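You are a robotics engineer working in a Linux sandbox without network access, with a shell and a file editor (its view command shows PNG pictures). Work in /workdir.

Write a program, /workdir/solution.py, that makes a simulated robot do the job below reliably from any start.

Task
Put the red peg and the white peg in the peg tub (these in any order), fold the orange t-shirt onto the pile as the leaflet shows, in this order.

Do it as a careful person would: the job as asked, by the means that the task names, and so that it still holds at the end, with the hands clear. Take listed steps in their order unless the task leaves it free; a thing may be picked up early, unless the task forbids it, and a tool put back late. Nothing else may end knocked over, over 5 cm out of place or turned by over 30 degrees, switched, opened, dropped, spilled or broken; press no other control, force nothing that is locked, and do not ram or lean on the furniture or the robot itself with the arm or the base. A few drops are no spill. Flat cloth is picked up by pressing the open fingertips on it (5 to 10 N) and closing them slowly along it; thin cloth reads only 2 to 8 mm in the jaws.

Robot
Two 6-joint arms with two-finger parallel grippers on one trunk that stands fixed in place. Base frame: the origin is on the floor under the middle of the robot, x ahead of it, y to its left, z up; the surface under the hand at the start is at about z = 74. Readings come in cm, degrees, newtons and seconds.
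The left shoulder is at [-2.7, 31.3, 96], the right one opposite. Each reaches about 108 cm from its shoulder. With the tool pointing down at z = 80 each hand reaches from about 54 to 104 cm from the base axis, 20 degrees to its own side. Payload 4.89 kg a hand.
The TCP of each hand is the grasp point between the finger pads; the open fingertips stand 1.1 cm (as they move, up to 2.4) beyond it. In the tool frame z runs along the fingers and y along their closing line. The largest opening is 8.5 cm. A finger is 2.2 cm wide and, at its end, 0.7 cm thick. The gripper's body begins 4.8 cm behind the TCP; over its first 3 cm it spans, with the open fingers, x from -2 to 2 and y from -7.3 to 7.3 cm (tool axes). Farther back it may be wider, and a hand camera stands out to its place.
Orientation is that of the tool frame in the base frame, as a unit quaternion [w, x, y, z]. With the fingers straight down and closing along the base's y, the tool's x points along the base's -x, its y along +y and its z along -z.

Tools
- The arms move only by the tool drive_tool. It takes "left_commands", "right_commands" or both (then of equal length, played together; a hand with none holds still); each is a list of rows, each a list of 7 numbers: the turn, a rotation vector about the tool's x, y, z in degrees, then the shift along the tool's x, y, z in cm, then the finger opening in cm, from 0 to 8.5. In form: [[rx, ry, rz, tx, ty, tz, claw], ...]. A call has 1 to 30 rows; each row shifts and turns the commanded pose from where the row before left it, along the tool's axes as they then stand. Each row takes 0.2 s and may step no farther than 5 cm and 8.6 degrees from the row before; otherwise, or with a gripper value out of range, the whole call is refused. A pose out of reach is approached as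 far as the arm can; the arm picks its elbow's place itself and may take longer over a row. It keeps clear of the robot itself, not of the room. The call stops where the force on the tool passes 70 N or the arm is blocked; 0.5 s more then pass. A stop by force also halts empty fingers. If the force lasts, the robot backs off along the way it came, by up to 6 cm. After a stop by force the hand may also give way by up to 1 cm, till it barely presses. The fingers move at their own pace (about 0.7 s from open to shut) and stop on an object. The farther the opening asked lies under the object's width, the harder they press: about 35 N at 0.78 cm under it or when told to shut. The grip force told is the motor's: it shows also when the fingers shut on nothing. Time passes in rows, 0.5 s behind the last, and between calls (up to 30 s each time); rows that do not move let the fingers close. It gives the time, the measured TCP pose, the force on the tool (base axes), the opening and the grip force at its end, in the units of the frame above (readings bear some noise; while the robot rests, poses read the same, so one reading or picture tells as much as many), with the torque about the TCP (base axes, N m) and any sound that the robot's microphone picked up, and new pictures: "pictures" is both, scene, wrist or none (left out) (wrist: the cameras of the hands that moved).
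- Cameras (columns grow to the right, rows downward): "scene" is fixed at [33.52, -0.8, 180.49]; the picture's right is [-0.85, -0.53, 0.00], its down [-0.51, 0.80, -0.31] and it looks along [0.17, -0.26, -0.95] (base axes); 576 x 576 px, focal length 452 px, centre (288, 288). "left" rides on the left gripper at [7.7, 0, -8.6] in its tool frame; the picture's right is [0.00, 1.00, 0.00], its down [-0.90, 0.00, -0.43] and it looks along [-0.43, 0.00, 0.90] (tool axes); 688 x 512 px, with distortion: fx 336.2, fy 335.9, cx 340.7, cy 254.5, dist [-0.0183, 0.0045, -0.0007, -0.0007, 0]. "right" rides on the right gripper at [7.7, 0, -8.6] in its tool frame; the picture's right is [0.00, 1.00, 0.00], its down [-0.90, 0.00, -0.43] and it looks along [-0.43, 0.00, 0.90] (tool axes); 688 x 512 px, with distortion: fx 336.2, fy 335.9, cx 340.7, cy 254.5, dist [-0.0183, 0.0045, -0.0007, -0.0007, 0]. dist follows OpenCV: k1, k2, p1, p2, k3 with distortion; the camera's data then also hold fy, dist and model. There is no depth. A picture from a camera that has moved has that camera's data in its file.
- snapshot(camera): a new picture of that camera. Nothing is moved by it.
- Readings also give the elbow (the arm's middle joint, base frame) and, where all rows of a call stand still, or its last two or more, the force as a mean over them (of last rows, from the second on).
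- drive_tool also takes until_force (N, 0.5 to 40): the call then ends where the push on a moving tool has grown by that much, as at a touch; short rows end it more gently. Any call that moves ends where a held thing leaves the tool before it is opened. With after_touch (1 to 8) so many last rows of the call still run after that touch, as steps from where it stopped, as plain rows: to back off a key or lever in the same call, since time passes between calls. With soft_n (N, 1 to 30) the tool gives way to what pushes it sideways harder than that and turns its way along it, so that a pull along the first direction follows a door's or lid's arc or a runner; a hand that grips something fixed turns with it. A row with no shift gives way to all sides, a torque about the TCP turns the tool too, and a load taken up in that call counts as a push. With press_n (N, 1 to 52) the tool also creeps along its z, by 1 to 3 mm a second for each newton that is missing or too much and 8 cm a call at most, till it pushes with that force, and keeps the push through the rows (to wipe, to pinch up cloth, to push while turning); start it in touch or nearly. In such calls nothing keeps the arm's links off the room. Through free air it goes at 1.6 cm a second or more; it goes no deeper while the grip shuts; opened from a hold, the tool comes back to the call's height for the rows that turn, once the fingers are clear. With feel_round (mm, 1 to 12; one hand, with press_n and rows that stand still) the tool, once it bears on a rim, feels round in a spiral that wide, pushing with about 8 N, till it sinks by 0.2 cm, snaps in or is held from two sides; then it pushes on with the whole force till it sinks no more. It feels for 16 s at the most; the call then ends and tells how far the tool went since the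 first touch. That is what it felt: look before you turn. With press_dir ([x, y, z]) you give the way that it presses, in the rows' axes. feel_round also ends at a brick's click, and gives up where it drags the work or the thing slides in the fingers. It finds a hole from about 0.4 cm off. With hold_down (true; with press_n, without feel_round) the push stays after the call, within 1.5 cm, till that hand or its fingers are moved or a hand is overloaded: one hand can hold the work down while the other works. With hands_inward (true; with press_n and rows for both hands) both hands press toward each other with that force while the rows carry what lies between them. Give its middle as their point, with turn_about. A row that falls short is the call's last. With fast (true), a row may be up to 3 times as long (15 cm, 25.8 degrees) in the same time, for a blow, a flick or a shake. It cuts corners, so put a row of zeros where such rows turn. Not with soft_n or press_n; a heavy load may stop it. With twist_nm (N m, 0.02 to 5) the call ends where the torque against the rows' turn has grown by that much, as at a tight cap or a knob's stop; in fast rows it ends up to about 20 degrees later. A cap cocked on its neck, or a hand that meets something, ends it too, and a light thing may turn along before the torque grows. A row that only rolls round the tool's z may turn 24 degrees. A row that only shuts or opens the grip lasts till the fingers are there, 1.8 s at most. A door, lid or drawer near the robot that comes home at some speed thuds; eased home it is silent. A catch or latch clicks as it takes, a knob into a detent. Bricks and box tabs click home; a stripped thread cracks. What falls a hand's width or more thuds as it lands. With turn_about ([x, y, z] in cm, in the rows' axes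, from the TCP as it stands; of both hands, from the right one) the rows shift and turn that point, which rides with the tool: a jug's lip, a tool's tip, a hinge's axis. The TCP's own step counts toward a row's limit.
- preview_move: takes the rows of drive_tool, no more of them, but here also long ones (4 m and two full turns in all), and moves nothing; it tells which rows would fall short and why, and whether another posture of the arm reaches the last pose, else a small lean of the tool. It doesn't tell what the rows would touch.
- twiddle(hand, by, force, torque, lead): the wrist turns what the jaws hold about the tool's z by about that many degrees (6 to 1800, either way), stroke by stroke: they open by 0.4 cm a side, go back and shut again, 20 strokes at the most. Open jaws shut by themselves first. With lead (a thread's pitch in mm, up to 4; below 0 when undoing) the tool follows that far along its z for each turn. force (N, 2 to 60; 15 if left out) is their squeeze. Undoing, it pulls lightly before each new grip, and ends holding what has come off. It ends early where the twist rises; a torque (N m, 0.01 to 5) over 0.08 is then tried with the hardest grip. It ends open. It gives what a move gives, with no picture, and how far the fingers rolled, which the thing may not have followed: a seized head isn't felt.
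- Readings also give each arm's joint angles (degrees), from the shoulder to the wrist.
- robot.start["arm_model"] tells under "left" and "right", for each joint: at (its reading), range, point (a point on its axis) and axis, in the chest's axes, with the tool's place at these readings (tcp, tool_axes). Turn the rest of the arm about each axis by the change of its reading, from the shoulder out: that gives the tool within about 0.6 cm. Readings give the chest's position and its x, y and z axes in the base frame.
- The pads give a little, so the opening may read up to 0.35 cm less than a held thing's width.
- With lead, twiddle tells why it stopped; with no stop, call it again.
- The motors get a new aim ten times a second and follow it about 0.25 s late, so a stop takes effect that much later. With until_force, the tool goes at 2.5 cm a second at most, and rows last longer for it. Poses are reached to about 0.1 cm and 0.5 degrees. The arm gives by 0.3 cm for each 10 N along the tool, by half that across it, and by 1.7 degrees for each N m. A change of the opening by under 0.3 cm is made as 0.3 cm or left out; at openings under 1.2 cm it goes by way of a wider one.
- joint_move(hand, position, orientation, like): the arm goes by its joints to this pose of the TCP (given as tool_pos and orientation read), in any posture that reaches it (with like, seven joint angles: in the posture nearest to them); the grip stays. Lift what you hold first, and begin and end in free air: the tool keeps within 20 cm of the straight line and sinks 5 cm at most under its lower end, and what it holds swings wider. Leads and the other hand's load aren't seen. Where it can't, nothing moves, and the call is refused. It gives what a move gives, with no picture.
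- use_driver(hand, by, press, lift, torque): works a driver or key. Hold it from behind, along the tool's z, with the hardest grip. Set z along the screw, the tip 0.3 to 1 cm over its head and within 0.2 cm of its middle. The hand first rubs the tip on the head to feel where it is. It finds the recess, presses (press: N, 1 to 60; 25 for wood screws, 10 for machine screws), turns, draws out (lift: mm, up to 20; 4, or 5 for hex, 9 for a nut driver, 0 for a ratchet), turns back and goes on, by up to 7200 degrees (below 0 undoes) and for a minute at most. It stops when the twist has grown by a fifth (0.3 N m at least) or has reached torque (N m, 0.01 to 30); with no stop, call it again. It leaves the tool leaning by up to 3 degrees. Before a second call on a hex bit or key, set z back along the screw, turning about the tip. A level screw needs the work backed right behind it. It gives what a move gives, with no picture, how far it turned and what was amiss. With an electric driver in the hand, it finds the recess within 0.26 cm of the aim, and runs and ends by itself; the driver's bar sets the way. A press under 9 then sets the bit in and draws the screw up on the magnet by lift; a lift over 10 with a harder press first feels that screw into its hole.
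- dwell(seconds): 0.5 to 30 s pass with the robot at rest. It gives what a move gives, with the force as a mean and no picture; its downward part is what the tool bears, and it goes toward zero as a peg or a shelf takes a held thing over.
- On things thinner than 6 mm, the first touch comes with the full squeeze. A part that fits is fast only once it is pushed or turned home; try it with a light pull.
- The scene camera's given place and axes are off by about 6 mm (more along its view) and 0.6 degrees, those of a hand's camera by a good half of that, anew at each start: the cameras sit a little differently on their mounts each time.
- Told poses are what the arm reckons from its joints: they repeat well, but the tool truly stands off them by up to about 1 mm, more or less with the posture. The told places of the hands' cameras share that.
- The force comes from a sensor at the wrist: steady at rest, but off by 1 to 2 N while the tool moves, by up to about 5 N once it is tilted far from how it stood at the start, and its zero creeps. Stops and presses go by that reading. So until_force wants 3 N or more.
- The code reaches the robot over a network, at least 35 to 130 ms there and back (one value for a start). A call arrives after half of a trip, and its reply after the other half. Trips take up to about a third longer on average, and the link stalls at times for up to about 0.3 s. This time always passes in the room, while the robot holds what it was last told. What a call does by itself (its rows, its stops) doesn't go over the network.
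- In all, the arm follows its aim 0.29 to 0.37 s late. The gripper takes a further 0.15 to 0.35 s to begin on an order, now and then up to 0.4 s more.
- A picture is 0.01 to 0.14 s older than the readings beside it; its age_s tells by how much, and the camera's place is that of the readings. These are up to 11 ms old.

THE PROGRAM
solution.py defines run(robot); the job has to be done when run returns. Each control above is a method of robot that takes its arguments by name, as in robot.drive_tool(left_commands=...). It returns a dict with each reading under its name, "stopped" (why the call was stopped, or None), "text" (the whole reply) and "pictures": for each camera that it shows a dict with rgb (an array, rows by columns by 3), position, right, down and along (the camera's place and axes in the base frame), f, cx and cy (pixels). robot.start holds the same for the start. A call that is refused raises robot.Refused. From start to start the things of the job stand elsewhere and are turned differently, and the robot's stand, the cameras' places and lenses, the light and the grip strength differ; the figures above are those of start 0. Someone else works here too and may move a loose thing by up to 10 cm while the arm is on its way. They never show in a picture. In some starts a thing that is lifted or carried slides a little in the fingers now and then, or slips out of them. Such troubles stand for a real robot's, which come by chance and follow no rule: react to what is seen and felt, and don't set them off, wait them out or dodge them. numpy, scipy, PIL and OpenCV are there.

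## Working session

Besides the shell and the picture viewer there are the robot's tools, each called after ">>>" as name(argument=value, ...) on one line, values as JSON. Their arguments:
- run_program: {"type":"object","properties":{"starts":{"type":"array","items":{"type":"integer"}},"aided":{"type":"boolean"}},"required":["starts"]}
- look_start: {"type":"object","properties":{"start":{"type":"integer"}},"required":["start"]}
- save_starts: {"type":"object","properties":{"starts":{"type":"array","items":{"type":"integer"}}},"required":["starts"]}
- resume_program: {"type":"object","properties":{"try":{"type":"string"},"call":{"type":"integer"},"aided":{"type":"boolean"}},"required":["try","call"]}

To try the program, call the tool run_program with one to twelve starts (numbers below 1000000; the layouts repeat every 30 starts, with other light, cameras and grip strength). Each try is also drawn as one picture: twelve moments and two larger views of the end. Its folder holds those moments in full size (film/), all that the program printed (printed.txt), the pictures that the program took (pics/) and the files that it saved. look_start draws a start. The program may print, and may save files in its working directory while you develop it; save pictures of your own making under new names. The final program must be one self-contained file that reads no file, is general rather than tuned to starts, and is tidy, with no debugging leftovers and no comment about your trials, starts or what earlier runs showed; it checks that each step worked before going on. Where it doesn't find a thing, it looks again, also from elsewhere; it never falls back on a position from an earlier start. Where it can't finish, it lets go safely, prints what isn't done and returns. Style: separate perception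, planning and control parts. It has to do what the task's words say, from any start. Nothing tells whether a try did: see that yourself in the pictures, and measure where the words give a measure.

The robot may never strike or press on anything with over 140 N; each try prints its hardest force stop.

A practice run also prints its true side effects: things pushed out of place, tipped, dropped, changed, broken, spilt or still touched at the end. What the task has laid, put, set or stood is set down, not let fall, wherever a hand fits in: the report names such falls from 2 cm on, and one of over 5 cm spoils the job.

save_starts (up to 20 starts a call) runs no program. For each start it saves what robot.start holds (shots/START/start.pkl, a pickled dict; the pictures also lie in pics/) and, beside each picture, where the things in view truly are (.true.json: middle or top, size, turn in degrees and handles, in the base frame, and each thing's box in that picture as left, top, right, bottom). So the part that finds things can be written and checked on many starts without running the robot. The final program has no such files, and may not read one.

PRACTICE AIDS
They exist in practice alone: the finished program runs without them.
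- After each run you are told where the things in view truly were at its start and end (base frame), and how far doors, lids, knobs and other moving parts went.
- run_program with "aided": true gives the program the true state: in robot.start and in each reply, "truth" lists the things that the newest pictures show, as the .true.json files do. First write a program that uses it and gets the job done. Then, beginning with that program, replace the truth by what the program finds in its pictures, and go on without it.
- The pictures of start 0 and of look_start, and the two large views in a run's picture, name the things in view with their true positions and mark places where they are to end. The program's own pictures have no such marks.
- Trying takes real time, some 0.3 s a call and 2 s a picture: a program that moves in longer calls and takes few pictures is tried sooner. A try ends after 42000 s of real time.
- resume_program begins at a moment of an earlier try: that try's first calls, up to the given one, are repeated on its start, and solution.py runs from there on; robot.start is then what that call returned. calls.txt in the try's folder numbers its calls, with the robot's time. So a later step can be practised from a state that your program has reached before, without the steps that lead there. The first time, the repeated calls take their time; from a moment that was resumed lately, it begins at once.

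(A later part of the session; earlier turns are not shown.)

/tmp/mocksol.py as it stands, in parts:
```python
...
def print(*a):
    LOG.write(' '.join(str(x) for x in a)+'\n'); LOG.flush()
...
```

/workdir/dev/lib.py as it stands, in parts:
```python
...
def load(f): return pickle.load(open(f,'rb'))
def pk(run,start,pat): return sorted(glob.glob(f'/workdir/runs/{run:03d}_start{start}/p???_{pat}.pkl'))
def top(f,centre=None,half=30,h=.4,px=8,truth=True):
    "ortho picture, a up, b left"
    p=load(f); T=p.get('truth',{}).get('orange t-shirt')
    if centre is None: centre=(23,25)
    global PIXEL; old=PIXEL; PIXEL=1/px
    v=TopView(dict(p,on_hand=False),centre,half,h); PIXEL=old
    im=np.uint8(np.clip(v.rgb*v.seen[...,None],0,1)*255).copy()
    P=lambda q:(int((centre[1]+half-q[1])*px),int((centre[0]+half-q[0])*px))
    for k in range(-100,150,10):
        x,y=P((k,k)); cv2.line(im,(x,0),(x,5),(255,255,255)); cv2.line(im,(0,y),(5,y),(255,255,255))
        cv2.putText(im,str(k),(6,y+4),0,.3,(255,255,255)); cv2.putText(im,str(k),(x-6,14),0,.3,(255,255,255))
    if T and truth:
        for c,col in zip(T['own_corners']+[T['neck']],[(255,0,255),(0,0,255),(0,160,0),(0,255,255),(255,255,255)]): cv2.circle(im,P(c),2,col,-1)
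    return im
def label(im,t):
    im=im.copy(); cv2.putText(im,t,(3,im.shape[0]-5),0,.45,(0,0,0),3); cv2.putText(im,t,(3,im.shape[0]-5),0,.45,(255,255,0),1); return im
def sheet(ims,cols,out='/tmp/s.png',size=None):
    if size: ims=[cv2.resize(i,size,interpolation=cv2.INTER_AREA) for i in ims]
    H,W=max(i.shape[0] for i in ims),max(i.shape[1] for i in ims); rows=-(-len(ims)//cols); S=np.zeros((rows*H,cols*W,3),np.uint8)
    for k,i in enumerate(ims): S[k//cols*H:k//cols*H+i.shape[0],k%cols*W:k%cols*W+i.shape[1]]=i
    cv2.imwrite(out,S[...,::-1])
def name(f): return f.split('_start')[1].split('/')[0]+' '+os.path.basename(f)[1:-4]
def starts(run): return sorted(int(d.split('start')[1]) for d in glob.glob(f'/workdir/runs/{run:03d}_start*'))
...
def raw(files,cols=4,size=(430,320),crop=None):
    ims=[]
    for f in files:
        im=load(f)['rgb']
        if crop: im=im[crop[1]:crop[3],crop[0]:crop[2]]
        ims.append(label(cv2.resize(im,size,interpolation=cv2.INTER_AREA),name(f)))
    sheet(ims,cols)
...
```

View /tmp/s.png

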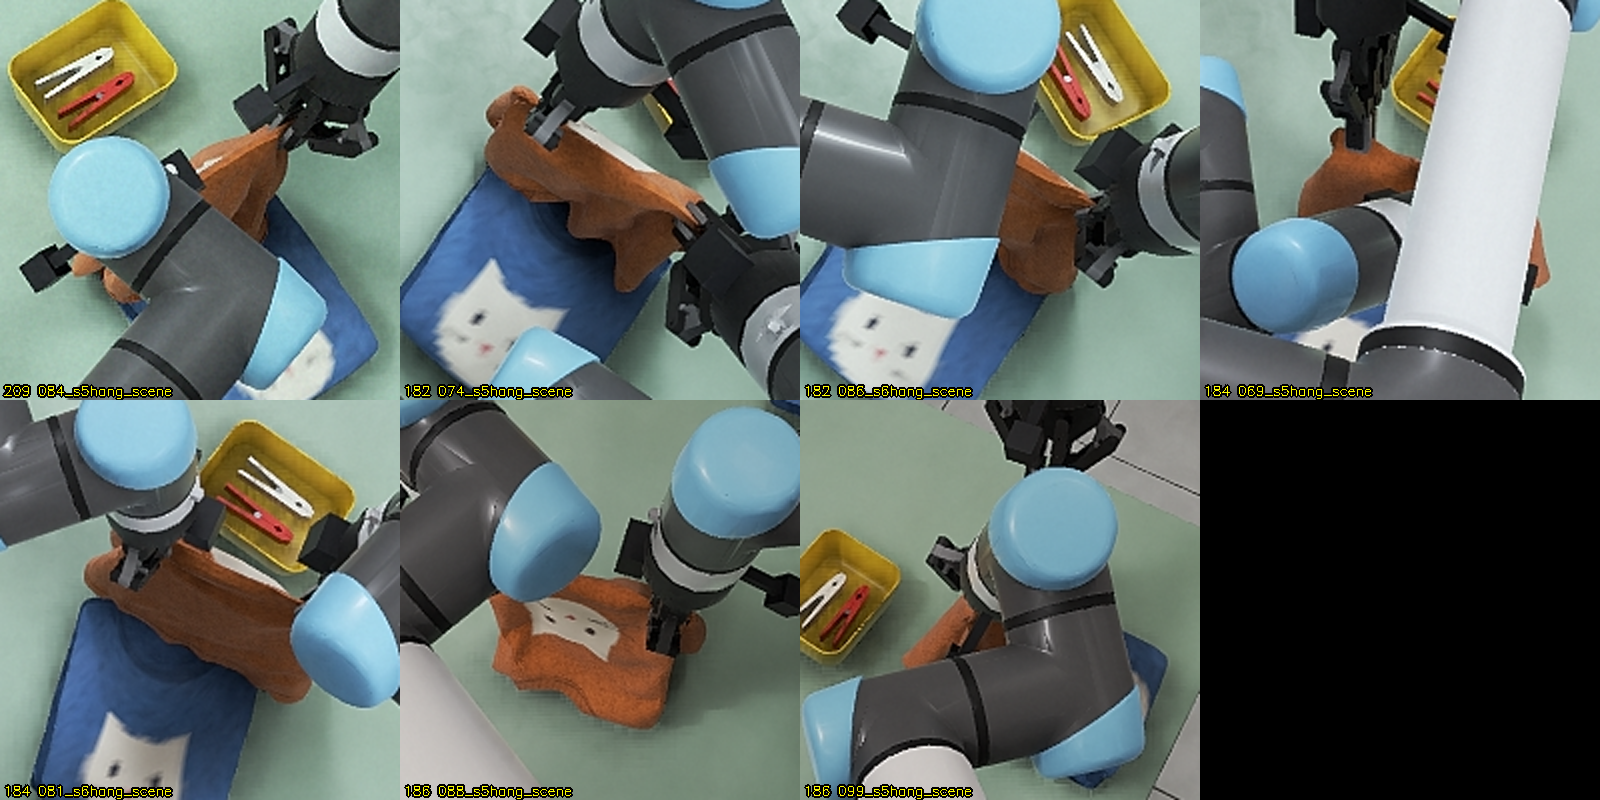

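```bash
cd /workdir; cat > /tmp/a.py <<'E'
from lib import *
import re
fs=[]
for s in (180,190,194,205,181,193,197):
    L=open(f'/workdir/runs/014_start{s}/log.txt').read().split('\n')
    i=[k for k,l in enumerate(L) if 's5x0' in l and 'picture' in l][0]
    print(s,[l for l in L if l.startswith('LAYOUT')][0][:60])
    for l in L[i-2:i+24]:
        if l.startswith('  t='): print('   ',re.sub(r'real=\d+ ','',l)[:230])
    for pat in ('s5x0_left','s5x1_left','s5hang_left'):
        for f in pk(14,s,pat)[:1+('hang' in pat)]:
            T=load(f)['truth'].get('orange t-shirt')
            if T: print('   ',name(f),'hem',np.round(T['own_corners'][:2],1).tolist(),'neck',np.round(T['neck'],1))
    fs+=[pk(14,s,p)[0] for p in ('s5x0_left','s5x1_left','s5x0_right','s5x1_right')]
raw(fs,cols=4,size=(400,280),crop=(140,120,540,400))
E
dev/py /tmp/a.py
```

```text
180 LAYOUT 0 {'two': 1, 'early': False} frame -0.5 arms [[-20.3,
      t=311.7 n=26   l:[25.4, 31.9, 7.6, -91.1, -12.1, -12.1] w=6.01 F=[-0.1, -1.4, -1.9] r:[24.7, 18.7, 7.3, -91.4, -11.5, 16.1] w=5.21 F=[-1.0, -0.1, -0.3]
      t=313.2 n=2   l:[25.3, 32.1, 1.3, -91.2, -12.3, -11.5] w=6.01 F=[-1.1, -0.7, -0.5] r:[24.7, 18.7, 1.3, -91.4, -11.6, 16.1] w=5.21 F=[-1.1, 0.1, -0.4]
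      t=317.3 n=11 {'press_n': 7}  l:[22.3, 32.1, 0.5, -91.1, -12.8, -11.8] w=0.69 F=[-2.0, -0.5, 9.2] r:[22.1, 18.8, 0.4, -90.9, -11.4, 16.4] w=0.36 F=[0.9, 0.4, 6.3]
      t=324.6 n=30   l:[25.8, 27.3, 16.2, 15.2, 7.6, -8.4] w=0.63 F=[0.8, -0.3, -0.1] r:[39.0, 31.0, 16.3, 15.4, -19.3, -11.2] w=0.33 F=[-0.5, -1.1, 0.3]
      t=325.5 n=1   l:[25.3, 29.0, 15.2, 15.1, 7.6, -8.5] w=0.63 F=[0.2, -0.3, 0.1] r:[38.5, 32.6, 15.3, 15.1, -18.9, -11.4] w=0.33 F=[-0.5, -1.3, -0.3]
      t=328.1 n=8   l:[21.9, 42.3, 1.9, 16.0, 8.2, -7.0] w=0.63 F=[0.7, -1.2, 1.1] r:[34.7, 45.8, 1.6, 15.5, -16.5, -15.0] w=0.33 F=[-0.8, -1.0, 0.6]
      t=329.6 n=2   l:[21.9, 42.3, 1.9, 15.4, 8.1, -7.2] w=2.57 F=[0.4, -0.6, 0.2] r:[34.7, 45.8, 1.6, 15.5, -16.5, -15.0] w=2.51 F=[-0.8, -1.0, 0.8]
      t=330.9 n=3   l:[20.8, 46.1, 1.6, 15.9, 8.5, -6.8] w=2.57 F=[-0.2, -0.9, 0.5] r:[33.7, 49.6, 1.7, 15.8, -15.4, -15.7] w=2.51 F=[-0.4, -1.3, 0.1]
    180 066_s5x0_left hem [[25.7, 23.0, 0.7], [24.9, 29.0, 0.4]] neck [26.5 27.2  0.2]
    180 068_s5x1_left hem [[24.1, 22.0, 0.7], [23.3, 29.2, 1.7]] neck [24.  27.4  0.3]
    180 071_s5hang_left hem [[24.1, 22.0, 0.7], [23.3, 29.2, 1.7]] neck [24.  27.4  0.3]
    180 073_s5hang_left hem [[36.0, 34.1, 16.5], [27.5, 31.3, 15.7]] neck [26.  29.7 13.2]
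190 LAYOUT 10 {'two': 1, 'scoop': 0} frame 0.0 arms [[-55.1, 48.
      t=299.1 n=25   l:[25.7, 30.0, 7.2, -87.4, -5.5, -0.4] w=5.63 F=[0.8, -0.3, 0.2] r:[26.2, 16.6, 7.0, 91.7, -7.0, 39.7] w=5.2 F=[0.5, 0.5, -0.3]
      t=300.6 n=3   l:[25.4, 30.0, 0.9, -88.4, -6.3, -0.1] w=5.63 F=[0.7, -0.5, 0.6] r:[25.7, 16.6, 0.8, 92.1, -7.8, 39.9] w=5.2 F=[0.2, 0.6, 0.1]
      t=310.4 n=11 {'press_n': 7}  l:[25.4, 29.9, 0.6, -88.1, -6.1, -0.3] w=0.68 F=[1.0, -0.8, 6.6] r:[25.7, 17.3, 0.5, 92.2, -7.6, 40.2] w=0.76 F=[-2.8, 0.8, 9.9]
      t=317.9 n=28   l:[7.3, 27.5, 15.6, -0.5, 0.0, 0.0] w=0.59 F=[0.3, 0.2, -0.1] r:[20.7, 27.3, 15.2, 180.0, 13.2, 35.4] w=0.43 F=[-1.3, 1.0, -0.9]
      t=321.2 n=8   l:[7.3, 13.5, 1.6, -0.0, 0.1, 0.1] w=0.59 F=[0.2, 0.2, 2.0] r:[20.7, 13.5, 1.7, 179.9, 8.1, 28.0] w=0.43 F=[-0.5, 0.7, -0.3]
      t=322.9 n=2   l:[7.3, 13.5, 1.5, 0.0, 0.1, 0.1] w=2.52 F=[0.1, -0.1, 1.0] r:[20.7, 13.4, 1.7, 179.9, 8.1, 28.0] w=2.56 F=[-0.3, 0.6, -0.5]
      t=324.2 n=3   l:[7.4, 9.4, 1.7, 0.0, 0.0, 0.1] w=2.52 F=[0.3, 0.0, 0.2] r:[20.7, 9.5, 1.6, 180.2, 9.1, 27.5] w=2.56 F=[-0.4, -0.2, -0.4]
    190 063_s5x0_left hem [[26.5, 19.9, 0.7], [26.3, 25.4, 0.4]] neck [27.1 23.8  0.2]
    190 065_s5x1_left hem [[27.6, 19.9, 0.9], [27.4, 26.4, 1.2]] neck [28.  25.2  0.6]
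    190 068_s5hang_left hem [[27.6, 19.9, 0.9], [27.4, 26.4, 1.2]] neck [28.  25.2  0.6]
    190 070_s5hang_left hem [[19.4, 29.9, 14.5], [10.1, 29.9, 16.3]] neck [ 8.  29.1 13.8]
194 LAYOUT 14 {'misfit': 0.3} frame 0.0 arms [[-34.5, 43.4], [-3
      t=314.6 n=26   l:[24.9, 28.7, 7.2, 92.8, -11.7, -8.3] w=5.41 F=[1.0, -0.6, 0.5] r:[26.2, 15.4, 7.8, 92.4, -12.7, 19.9] w=5.25 F=[-0.2, -0.2, -0.4]
      t=315.9 n=3   l:[25.1, 28.7, 1.4, 92.6, -11.6, -8.8] w=5.41 F=[1.3, 0.0, 0.5] r:[25.7, 15.2, 1.2, 92.9, -12.8, 19.2] w=5.25 F=[-0.1, 0.3, -0.1]
      t=319.9 n=11 {'press_n': 7}  l:[22.3, 28.4, 0.3, 92.7, -11.4, -8.8] w=0.39 F=[1.0, -0.6, 4.9] r:[23.1, 15.2, 0.7, 92.7, -13.1, 19.5] w=0.44 F=[1.3, 1.1, 7.7]
      t=327.2 n=30   l:[10.8, -9.3, 24.8, -44.9, -10.8, -2.0] w=0.39 F=[0.7, 0.1, -0.3] r:[1.1, 0.2, 24.6, -44.9, 18.2, 5.7] w=0.39 F=[-0.5, 0.9, -1.9]
      t=329.8 n=9   l:[8.3, -18.1, 20.1, -84.1, -11.1, -0.8] w=0.36 F=[0.4, 0.1, -0.3] r:[6.8, -4.9, 19.9, -84.0, 31.3, -11.0] w=0.39 F=[-0.1, 0.5, -1.6]
      t=332.5 n=8   l:[22.5, -16.8, 5.9, -84.3, -10.8, -2.5] w=0.36 F=[0.2, -0.3, 0.5] r:[21.2, -3.5, 6.0, -84.4, 39.0, -8.7] w=0.39 F=[-0.1, 1.6, -1.9]
      t=334.3 n=2   l:[22.5, -16.8, 5.9, -84.3, -10.8, -2.5] w=2.47 F=[0.7, -0.3, 0.0] r:[21.2, -3.4, 6.1, -84.4, 39.0, -8.7] w=2.47 F=[0.2, 1.1, -1.6]
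      t=335.6 n=3   l:[26.3, -16.3, 5.9, -84.4, -10.6, -2.8] w=2.47 F=[0.5, -0.3, -0.3] r:[25.0, -2.9, 5.8, -84.1, 38.4, -9.5] w=2.47 F=[-0.4, 0.6, -2.3]
    194 063_s5x0_left hem [[23.6, 17.4, 1.9], [23.5, 26.5, 0.8]] neck [25.8 21.2  0.2]
    194 065_s5x1_left hem [[23.3, 18.1, 1.5], [22.3, 26.7, 0.5]] neck [25.1 22.   0.6]
    194 068_s5hang_left hem [[23.3, 18.1, 1.5], [22.3, 26.7, 0.5]] neck [25.1 22.   0.6]
    194 070_s5hang_left hem [[5.8, -4.6, 16.9], [8.2, -16.4, 19.7]] neck [  4.4 -18.9  17.1]
205 LAYOUT 25 {} frame -45.0 arms [[-66.6, -16.1], [-7.2, -75.5]
      t=330.9 n=26   l:[25.8, 16.7, 7.0, -118.0, 8.8, 26.8] w=6.41 F=[0.2, 0.3, 0.2] r:[25.4, 3.4, 7.1, -87.7, -8.0, 47.6] w=5.21 F=[-0.9, 0.0, 2.0]
      t=332.0 n=2   l:[25.7, 16.8, 1.1, -118.0, 8.7, 27.5] w=6.41 F=[0.0, -0.2, 0.0] r:[25.5, 3.4, 1.0, -88.2, -7.5, 47.8] w=5.21 F=[-0.9, 0.1, 1.7]
      t=336.2 n=11 {'press_n': 7}  l:[23.0, 18.8, 0.6, -117.8, 8.6, 27.6] w=0.67 F=[-0.7, 1.0, 10.5] r:[22.9, 3.6, 0.6, -88.2, -7.5, 48.2] w=0.48 F=[-0.4, -0.8, 7.3]
      t=343.3 n=30   l:[1.9, -8.1, 23.0, 32.4, 10.9, 0.9] w=0.48 F=[1.2, 1.3, 0.2] r:[13.2, -1.0, 23.3, 32.7, -18.7, 4.9] w=0.43 F=[0.0, -0.9, 0.1]
      t=346.7 n=13   l:[8.4, -18.1, 18.2, 92.7, 16.6, 8.8] w=0.43 F=[0.9, 0.1, 0.2] r:[7.9, -4.8, 18.6, 92.8, -13.0, -14.5] w=0.43 F=[-0.6, -0.5, -0.9]
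      t=348.8 n=6   l:[21.1, -17.6, 6.1, 122.8, 16.9, 9.3] w=0.43 F=[0.9, 1.0, 1.2] r:[20.5, -4.1, 6.0, 93.0, -14.6, -11.9] w=0.43 F=[-1.0, -0.3, 0.5]
      t=350.2 n=2   l:[21.1, -17.6, 6.1, 122.8, 16.9, 9.3] w=2.57 F=[1.0, 0.8, 1.0] r:[20.5, -4.1, 6.0, 93.0, -14.6, -11.9] w=2.52 F=[-0.3, -0.6, -0.5]
      t=351.5 n=3   l:[25.1, -17.4, 5.8, 122.7, 16.6, 9.3] w=2.57 F=[0.5, 0.4, 0.9] r:[24.4, -4.0, 5.8, 92.6, -15.5, -11.3] w=2.52 F=[-0.4, -0.6, -0.3]
    205 068_s5x0_left hem [[26.5, 6.1, 0.5], [27.9, 15.5, 1.4]] neck [26.3 12.4  0.2]
    205 070_s5x1_left hem [[25.3, 5.6, 1.6], [23.8, 19.5, 1.9]] neck [25.3 12.8  1.1]
    205 073_s5hang_left hem [[25.3, 5.6, 1.6], [23.8, 19.5, 1.9]] neck [25.3 12.8  1.1]
    205 075_s5hang_left hem [[5.5, -6.9, 18.8], [8.3, -19.7, 18.3]] neck [  6.  -12.9  18.6]
181 LAYOUT 1 {} frame -45.0 arms [[-56.4, -13.9], [3.0, -73.3]]
      t=353.1 n=25   l:[25.1, 16.2, 7.4, -88.2, -12.4, 11.6] w=6.44 F=[0.9, 0.9, 0.5] r:[25.0, 2.8, 7.4, -87.9, -13.3, 35.4] w=5.24 F=[0.0, 0.5, 0.5]
      t=354.4 n=2   l:[25.1, 16.2, 1.4, -87.5, -12.4, 11.5] w=6.44 F=[1.7, 0.5, 1.6] r:[25.0, 2.8, 1.4, -87.9, -13.4, 35.9] w=5.24 F=[-0.2, 1.2, 1.0]
      t=358.3 n=11 {'press_n': 7}  l:[21.9, 16.2, 0.6, -87.7, -12.3, 11.6] w=0.44 F=[1.3, 1.0, 8.2] r:[22.3, 3.0, 0.5, -87.9, -13.3, 36.1] w=0.32 F=[1.0, 0.1, 8.9]
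      t=365.7 n=30   l:[0.9, -10.5, 23.0, 49.6, -0.2, -0.1] w=0.36 F=[0.6, 0.7, 0.5] r:[9.6, 0.0, 23.0, 49.7, -19.9, -9.7] w=0.29 F=[0.4, -0.1, 0.2]
      t=368.3 n=9   l:[6.5, -16.2, 18.3, 89.0, 0.0, -0.3] w=0.36 F=[0.0, 0.2, -0.4] r:[6.7, -2.6, 18.3, 89.2, -20.2, -21.4] w=0.29 F=[0.1, 0.1, 0.2]
      t=370.6 n=6   l:[18.9, -16.2, 5.9, 89.0, -0.1, 0.3] w=0.36 F=[0.5, 1.6, 0.5] r:[19.2, -2.9, 5.8, 88.8, -23.3, -17.1] w=0.29 F=[0.2, -0.2, 0.4]
      t=372.2 n=2   l:[18.9, -16.2, 5.9, 89.0, -0.1, 0.3] w=2.43 F=[0.8, 1.4, 0.6] r:[19.2, -2.9, 5.8, 88.8, -23.3, -17.1] w=2.49 F=[0.3, -0.1, 0.6]
      t=373.7 n=3   l:[23.0, -16.3, 5.8, 89.0, -0.2, -0.2] w=2.49 F=[1.0, 1.3, 0.5] r:[23.2, -2.9, 5.9, 88.7, -24.8, -15.7] w=2.49 F=[0.7, 0.3, 0.2]
    181 070_s5x0_left hem [[26.1, 5.5, 1.3], [24.4, 14.4, 1.4]] neck [26.9 12.6  0.2]
    181 072_s5x1_left hem [[23.7, 4.8, 1.7], [22.3, 14.1, 1.7]] neck [26.  12.9  0.2]
    181 075_s5hang_left hem [[23.7, 4.8, 1.7], [22.3, 14.1, 1.7]] neck [26.  12.9  0.2]
    181 077_s5hang_left hem [[4.9, -4.6, 19.4], [6.5, -13.9, 19.6]] neck [  1.3 -19.2   9.3]
193 LAYOUT 13 {'two': 1} frame 0.0 arms [[-49.4, 68.6], [-49.4, 
      t=297.6 n=21   l:[26.2, 32.1, 7.5, -88.9, -12.0, -4.2] w=5.43 F=[-0.2, -0.5, 0.0] r:[25.8, 18.4, 7.3, 90.8, -12.1, 3.9] w=5.2 F=[1.0, -0.7, 0.3]
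      t=298.8 n=2   l:[25.8, 31.8, 1.3, -88.9, -12.0, -4.2] w=5.43 F=[0.1, -0.2, -0.8] r:[25.9, 18.5, 1.3, 90.9, -12.2, 4.0] w=5.2 F=[1.1, -0.1, 0.3]
      t=302.7 n=11 {'press_n': 7}  l:[23.0, 31.7, 0.5, -89.2, -11.7, -4.6] w=0.72 F=[-2.0, 0.7, 9.0] r:[23.2, 18.5, 0.6, 90.9, -12.5, 3.9] w=0.75 F=[0.2, -0.9, 9.7]
      t=309.1 n=25   l:[24.4, 20.4, 15.6, -164.8, -1.1, -21.6] w=0.64 F=[-1.1, -0.4, -0.6] r:[11.4, 17.0, 15.7, 15.2, 0.5, -0.2] w=0.64 F=[1.3, 0.0, 0.1]
      t=311.9 n=8   l:[20.8, 34.3, 1.7, -164.9, 1.4, -21.7] w=0.64 F=[-1.6, 0.0, 1.6] r:[7.8, 30.8, 1.8, 14.9, -0.1, 0.1] w=0.64 F=[1.4, -0.2, 1.9]
      t=313.7 n=2   l:[20.7, 34.2, 1.7, -164.9, 1.4, -21.7] w=2.56 F=[-1.1, 0.5, 0.6] r:[7.7, 30.7, 1.8, 14.9, -0.1, 0.2] w=2.44 F=[0.7, 0.1, 0.3]
      t=315.2 n=3   l:[19.7, 38.1, 1.6, -165.0, 2.3, -22.1] w=2.56 F=[-0.2, 0.4, -0.6] r:[6.8, 34.6, 1.7, 14.8, -0.1, 0.1] w=2.44 F=[0.7, -0.4, 0.3]
    193 070_s5x0_left hem [[25.6, 22.0, 1.1], [26.0, 27.1, 0.5]] neck [27.4 25.   0.2]
    193 072_s5x1_left hem [[23.5, 21.7, 2.0], [24.2, 27.3, 2.8]] neck [24.1 25.   0.6]
    193 075_s5hang_left hem [[23.5, 21.7, 2.0], [24.2, 27.3, 2.8]] neck [24.1 25.   0.6]
    193 077_s5hang_left hem [[14.7, 18.0, 16.7], [20.2, 19.4, 18.0]] neck [18.2 17.5 16.4]
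197 LAYOUT 17 {'two': 1, 'early': False, 'scoop': 0} frame 0.0 a
      t=303.2 n=26   l:[25.7, 18.9, 7.3, 93.1, -11.5, -8.8] w=5.33 F=[-0.2, -0.3, 0.7] r:[26.3, 5.5, 7.1, 93.1, -12.8, 19.2] w=5.24 F=[-0.1, -0.6, 0.2]
      t=304.2 n=2   l:[25.6, 18.9, 1.3, 92.5, -11.5, -8.7] w=5.33 F=[-0.5, -0.2, 0.2] r:[26.2, 5.6, 1.3, 92.6, -13.1, 19.5] w=5.24 F=[-0.2, -1.0, 0.0]
      t=307.7 n=11 {'press_n': 7}  l:[25.5, 18.8, 0.3, 92.5, -11.7, -8.5] w=0.47 F=[-1.3, -0.9, 9.6] r:[26.0, 5.9, 0.5, 92.5, -12.9, 19.7] w=0.71 F=[-2.5, 0.0, 11.1]
      t=314.6 n=30   l:[32.8, 27.1, 16.7, -14.9, -10.7, 1.4] w=0.47 F=[-0.6, 0.0, 0.2] r:[19.8, 30.5, 16.3, -14.6, 15.5, 10.8] w=0.43 F=[1.7, 0.1, -0.9]
      t=315.6 n=1   l:[32.3, 25.4, 15.7, -14.8, -10.7, 1.4] w=0.47 F=[-0.3, -0.1, -0.1] r:[19.4, 28.9, 15.4, -14.8, 15.9, 10.4] w=0.43 F=[2.2, -0.3, -0.8]
      t=318.1 n=8   l:[28.8, 12.0, 1.6, -14.9, -10.0, 4.7] w=0.47 F=[-0.2, -0.4, 0.6] r:[15.8, 15.4, 1.7, -15.0, 16.1, 10.0] w=0.43 F=[1.9, 0.0, 0.6]
      t=319.9 n=2   l:[28.8, 12.0, 1.6, -14.9, -10.0, 4.7] w=2.48 F=[-0.2, -0.5, 0.4] r:[15.8, 15.4, 1.7, -15.0, 16.1, 10.0] w=2.45 F=[1.2, -0.5, -0.4]
      t=321.2 n=3   l:[27.7, 8.1, 1.7, -15.3, -9.9, 5.6] w=2.48 F=[0.3, -0.6, 0.4] r:[14.8, 11.5, 1.7, -14.9, 16.4, 9.9] w=2.45 F=[1.8, 0.0, -1.0]
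    197 063_s5x0_left hem [[25.4, 9.6, 0.7], [25.9, 15.7, 0.8]] neck [27.8 11.6  0.2]
    197 065_s5x1_left hem [[27.3, 9.8, 1.6], [26.9, 15.9, 1.2]] neck [27.4 12.1  0.2]
    197 068_s5hang_left hem [[27.3, 9.8, 1.6], [26.9, 15.9, 1.2]] neck [27.4 12.1  0.2]
    197 070_s5hang_left hem [[23.1, 26.6, 16.1], [29.0, 25.6, 16.8]] neck [25.1 26.1 15.1]
```

View /tmp/s.png

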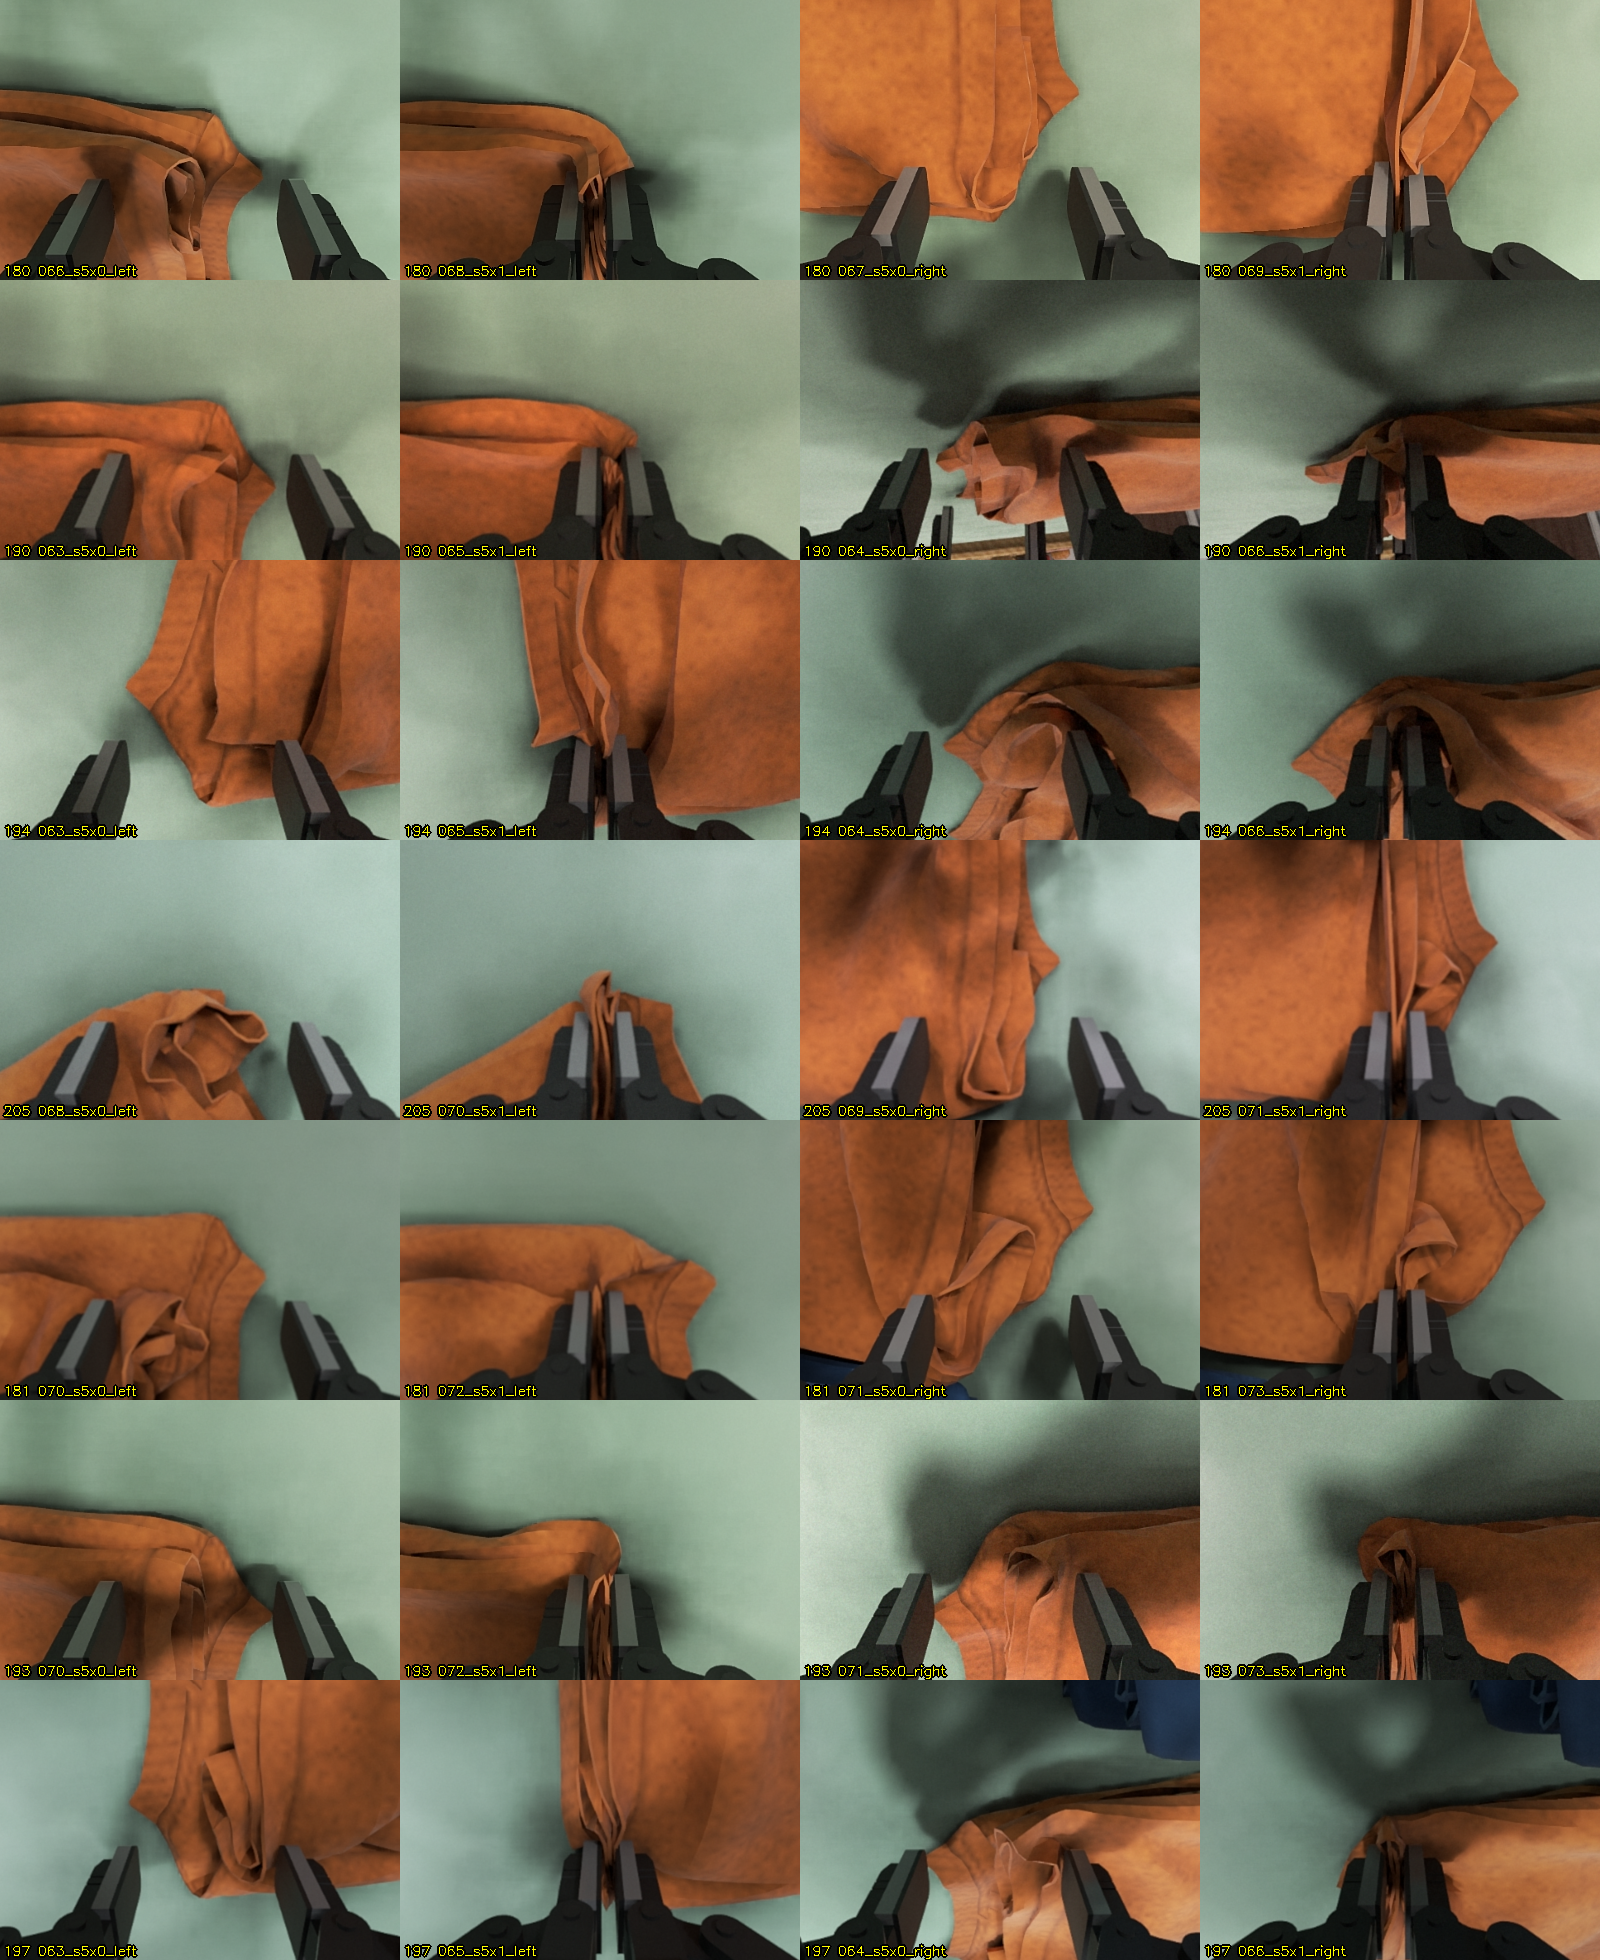

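```bash
cd /workdir; grep -n "def page\|def shift\|def turn" -A32 old/src_013/35_moves.py | head -90; cat > /tmp/a.py <<'E'
from lib import *
import re
ims=[]
for s in starts(13):
    L=open(f'/workdir/runs/013_start{s}/log.txt').read().split('\n')
    i=[k for k,l in enumerate(L) if 's5x0' in l and 'picture' in l]
    print(s,[l for l in L if l.startswith('LAYOUT')][0][:90])
    if not i: continue
    for l in L[i[0]:i[0]+8]:
        if l.startswith('  t=') and 'press' in l: print('   ',re.sub(r'real=\d+ ','',l)[:230])
    fs=pk(13,s,'s5_*')+pk(13,s,'s6_*'); row=[]; last=None
    for f in fs:
        T=load(f)['truth'].get('orange t-shirt')
        if not T: continue
        c=np.array(T['centre'])
        if last is not None and np.linalg.norm(c-last)<.5: continue
        last=c; row.append(label(top(f,centre=c[:2],half=17,h=c[2],px=7),name(f)))
    ims+=(row+[row[0]*0]*3)[:3]
sheet(ims,9)
E
dev/py /tmp/a.py
```

```text
190:def page_keys(packet, hold, skew, goal, floor, lean, s):
191-    """Keys that turn the packet over about its right edge and draw it on till its middle is at the goal."""
192-    along, grip = packet.middle.local(inner_point(hold))
193-    grip *= s
194-    radius, turn = grip + packet.width / 2, wrap(goal.angle - packet.frame.angle)
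195-    home, path, apex = packet.middle, [], V.get('apex', 15)
196-    at = lambda frame, across: frame.outer([along, s * across])
197-    if s < 0:
198-        home = goal.moved(-(packet.width + 4) * towards(goal.angle + 90))
199-        path += [(at(packet.middle, grip), 5, 0, 0), (at(packet.middle, grip + 4), floor + 3.5, 0, 0),
200-                 (at(home, grip - 2.5), floor + 3.5, turn, 0.1)]
201-    hinge = max(s * goal.local(at(home, grip - radius))[1], radius - grip + 1)
202-    path += [(at(home, grip - radius * (1 - np.cos(angle))), 1 + (apex - 1) * np.sin(angle), turn * (s < 0), flip)
203-             for angle, flip in zip(np.radians([35, 65, 90]), (0.2, 0.35, 0.5))][s < 0:]
204-    path += [(at(goal, hinge), apex, turn, 0.5), (at(goal, hinge - 0.42 * radius), apex - 1, turn, 0.65),
205-             (at(goal, 4.5 - grip), floor + 6.5, turn, 0.9), (at(goal, -grip), floor + 1.9, turn, 1)]
206-    left = s * towards(goal.angle + 90)
207-    return [Key(point, height, by - 2 * skew * flip, flip,
208-                (flip * (hold.tilt + lean) - hold.tilt) * towards(hold.closing + by - 2 * skew * flip),
209-                *(('free', 8) if skew and flip <= 0.5 else ('level', 25)))
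210-            for point, height, by, flip in path]
211-
212-
213:def turn_moves(packet, pile):
214-    """Turns the packet over like a page, by its left edge, and draws it onto the pile or, if out of reach, toward it."""
215-    s = V.get('side', 1)
216-    left = s * towards(pile.frame.angle + 90)
217-    near, far = packet.length / 2 - 3, 6 - packet.length / 2
218-    grips = [({first: (near, 0), second: (far, 0)}, 0) for first, second in (HANDS, HANDS[::-1])]
219-    if s > 0:
220-        grips += [({'left': (near, 0), 'right': (far + 0.5, skew)}, -skew / 2) for skew in (-25, -45)]
221-    grips += [({hand: (packet.length / 2 - 8, 0)}, 200) for hand in HANDS]
222-    for (grip, penalty), (short, lean) in product(grips, ((0, 5), (0, -15), (0, -30), (8, -20), (14, -38))):
223-        goal = pile.frame.moved((short - V.get('beyond', 1.2)) * left)
224-        holds = {hand: edge_hold(packet, 90 * s, s * station, 0, skew) for hand, (station, skew) in grip.items()}
225-        keys = {hand: page_keys(packet, holds[hand], grip[hand][1], goal, pile.height, lean if hand == 'left' else 5, s)
226-                for hand in grip}
227-        yield Move(holds, {'lay': keys, 'wipe': wiped(keys, (-1 if short else -4) * left)}, Place(goal, 18, pile.height + 1.3),
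228-                   penalty + 0.7 * (5 - lean) + (30 + short) * (short > 0))
229-
230-
231-def misfit(packet, pile):
232-    """How far a corner of the packet would move at most in being squared on the pile."""
233-    corners = np.array([[1, 1], [1, -1], [-1, -1], [-1, 1]]) * pile.half
234-    return float(np.linalg.norm(packet.middle.outer(corners) - pile.frame.outer(corners), axis=1).max())
235-
236-
237:def shift_moves(packet, pile):
238-    """Draws the packet square onto the pile, by the edge that leads the way."""
239-    facing = 90 * round(heading(packet.middle.local(pile.frame.origin)) / 90)
240-    stations = np.array([packet.length / 2 - 3, 6 - packet.length / 2]) * np.sign(facing) if facing % 180 else (6, -6)
241-    grips = [(dict(zip(order, stations)), 0) for order in (HANDS, HANDS[::-1])]
242-    for grip, penalty in grips + [({hand: np.mean(stations) / 2}, 40) for hand in HANDS]:
243-        holds = {hand: edge_hold(packet, facing, station, pile.height) for hand, station in grip.items()}
244-        turn, keys = wrap(pile.frame.angle - packet.frame.angle), {}
245-        for hand, hold in holds.items():
246-            goal = pile.frame.outer(packet.middle.local(inner_point(hold))) + 0.6 * towards(hold.closing)
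247-            keys[hand] = [Key(point, pile.height + height, by, wish=-lean * towards(hold.closing), mode='level', steady=25)
248-                          for point, height, by, lean in (((3 * hold.point + goal) / 4, 2.6, turn / 4, 20), (goal, 1.7, turn, 20))]
249-        yield Move(holds, {'lay': keys, 'wipe': wiped(keys, 4 * towards(pile.frame.angle + facing))},
250-                   Place(pile.frame, 18, pile.height + 1.3), penalty)
251-
252-
253-def faults(packet, pile):
254-    """In what the packet on the pile isn't neat."""
255-    points = pile.frame.local(packet.frame.outer(packet.points))
256-    low, high = points.min(0), points.max(0)
257-    checks = {'its size is not that of the pile': np.abs(high - low - 2 * pile.half).max() > 2.5,
258-              'its edges are off those of the pile': np.abs([low + pile.half, high - pile.half]).max() > 2.5,
259-              'it is not square': len(points) * PIXEL ** 2 < 0.8 * np.prod(high - low)}
260-    return [fault for fault, found in checks.items() if found]
150 LAYOUT 0 {} frame 0.0 arms [[-19.6, 83.0], [-19.6, -1.0]]
151 LAYOUT 1 {} frame -45.0 arms [[-55.7, -14.4], [3.7, -73.8]]
      t=347.4 n=9 {'press_n': 7}  l:[7.8, 20.8, 0.6, -0.3, 4.1, -14.3] w=0.6 F=[-1.0, -3.1, 9.5] r:[23.9, 21.2, 0.4, -55.4, -22.6, 23.4] w=0.6 F=[-2.6, 0.0, 12.1]
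152 LAYOUT 2 {'side': -1, 'gap': 5, 'pre': -1.3} frame -45.0 arms [[-61.8, -25.8], [-2.4, -85.
      t=372.3 n=9 {'press_n': 7}  l:[9.6, 9.6, 0.5, -4.9, 21.5, 13.0] w=0.84 F=[2.9, 0.6, 10.6] r:[21.7, 8.1, 0.6, 178.5, 12.5, 14.6] w=0.63 F=[0.2, 2.2, 9.2]
157 LAYOUT 7 {'upscoop': 0} frame -45.5 arms [[-61.8, -12.3], [-1.9, -71.2]]
159 LAYOUT 9 {'side': -1, 'gap': 5, 'pre': -1.3, 'tilt': 8} frame -45.0 arms [[-56.5, -16.4], 
163 LAYOUT 13 {'misfit': 0.5, 'shifts': 1} frame 0.0 arms [[-49.8, 67.3], [-49.8, -16.7]]
      t=287.2 n=9 {'press_n': 7}  l:[8.2, 30.2, 0.5, 8.9, 30.0, -9.9] w=0.32 F=[0.0, -1.3, 8.3] r:[20.8, 31.3, 0.5, 2.1, 0.7, -14.2] w=0.48 F=[-0.8, -0.3, 6.9]
164 LAYOUT 14 {'misfit': 0.5, 'shifts': 1, 'beyond': -1.5} frame -0.5 arms [[-35.1, 42.4], [-3
      t=373.5 n=9 {'press_n': 7}  r:[6.6, 29.3, 0.4, 9.8, 14.7, -12.1] w=0.61 F=[0.4, -1.7, 10.0] l:[21.3, 31.9, 0.2, 9.4, -5.1, -15.4] w=0.53 F=[-0.2, -1.1, 8.6]
167 LAYOUT 17 {} frame 0.0 arms [[-20.0, 33.4], [-20.0, -50.6]]
168 LAYOUT 18 {'side': -1, 'gap': 5, 'pre': -1.3, 'first': 'hem', 'over': (2.5, 1.0)} frame -4
      t=447.9 n=9 {'press_n': 7}  l:[11.3, 5.3, 0.6, 16.0, 7.8, 17.2] w=0.81 F=[1.1, 2.4, 9.2] r:[25.0, 10.9, 0.5, 196.5, -0.4, 15.1] w=0.84 F=[1.9, 1.4, 9.9]
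170 LAYOUT 20 {} frame 0.0 arms [[-20.1, 94.7], [-20.1, 10.7]]
      t=373.0 n=9 {'press_n': 7}  l:[8.7, 39.4, 0.6, -7.9, -6.2, -13.7] w=0.72 F=[-2.1, -2.2, 10.0] r:[22.3, 39.3, 0.3, -8.2, -29.7, -10.2] w=0.48 F=[-0.3, -0.1, 7.6]
175 LAYOUT 25 {'side': -1, 'gap': 5, 'pre': -1.3, 'places': [6, 10, 0, 3], 'upscoop': 0} frame
      t=362.1 n=9 {'press_n': 7} STOP stopped in row 9 (right hand): the held thing left the tool; the commanded pose is now the measured one l:[8.2, 1.7, 0.7, -0.2, 7.9, 14.1] w=0.31 F=[0.8, 0.5, 3.0] r:[23.5, -0.6, 1.6, 180.0, -7.6,
179 LAYOUT 29 {} frame -44.5 arms [[-57.2, -7.0], [1.7, -66.9]]
      t=431.4 n=9 {'press_n': 7}  l:[9.3, 19.9, 0.6, -2.4, 7.6, -14.6] w=0.53 F=[-1.5, -2.7, 10.9] r:[22.2, 20.0, 0.5, 145.7, -25.2, 6.3] w=0.44 F=[-2.6, 0.2, 9.3]
```

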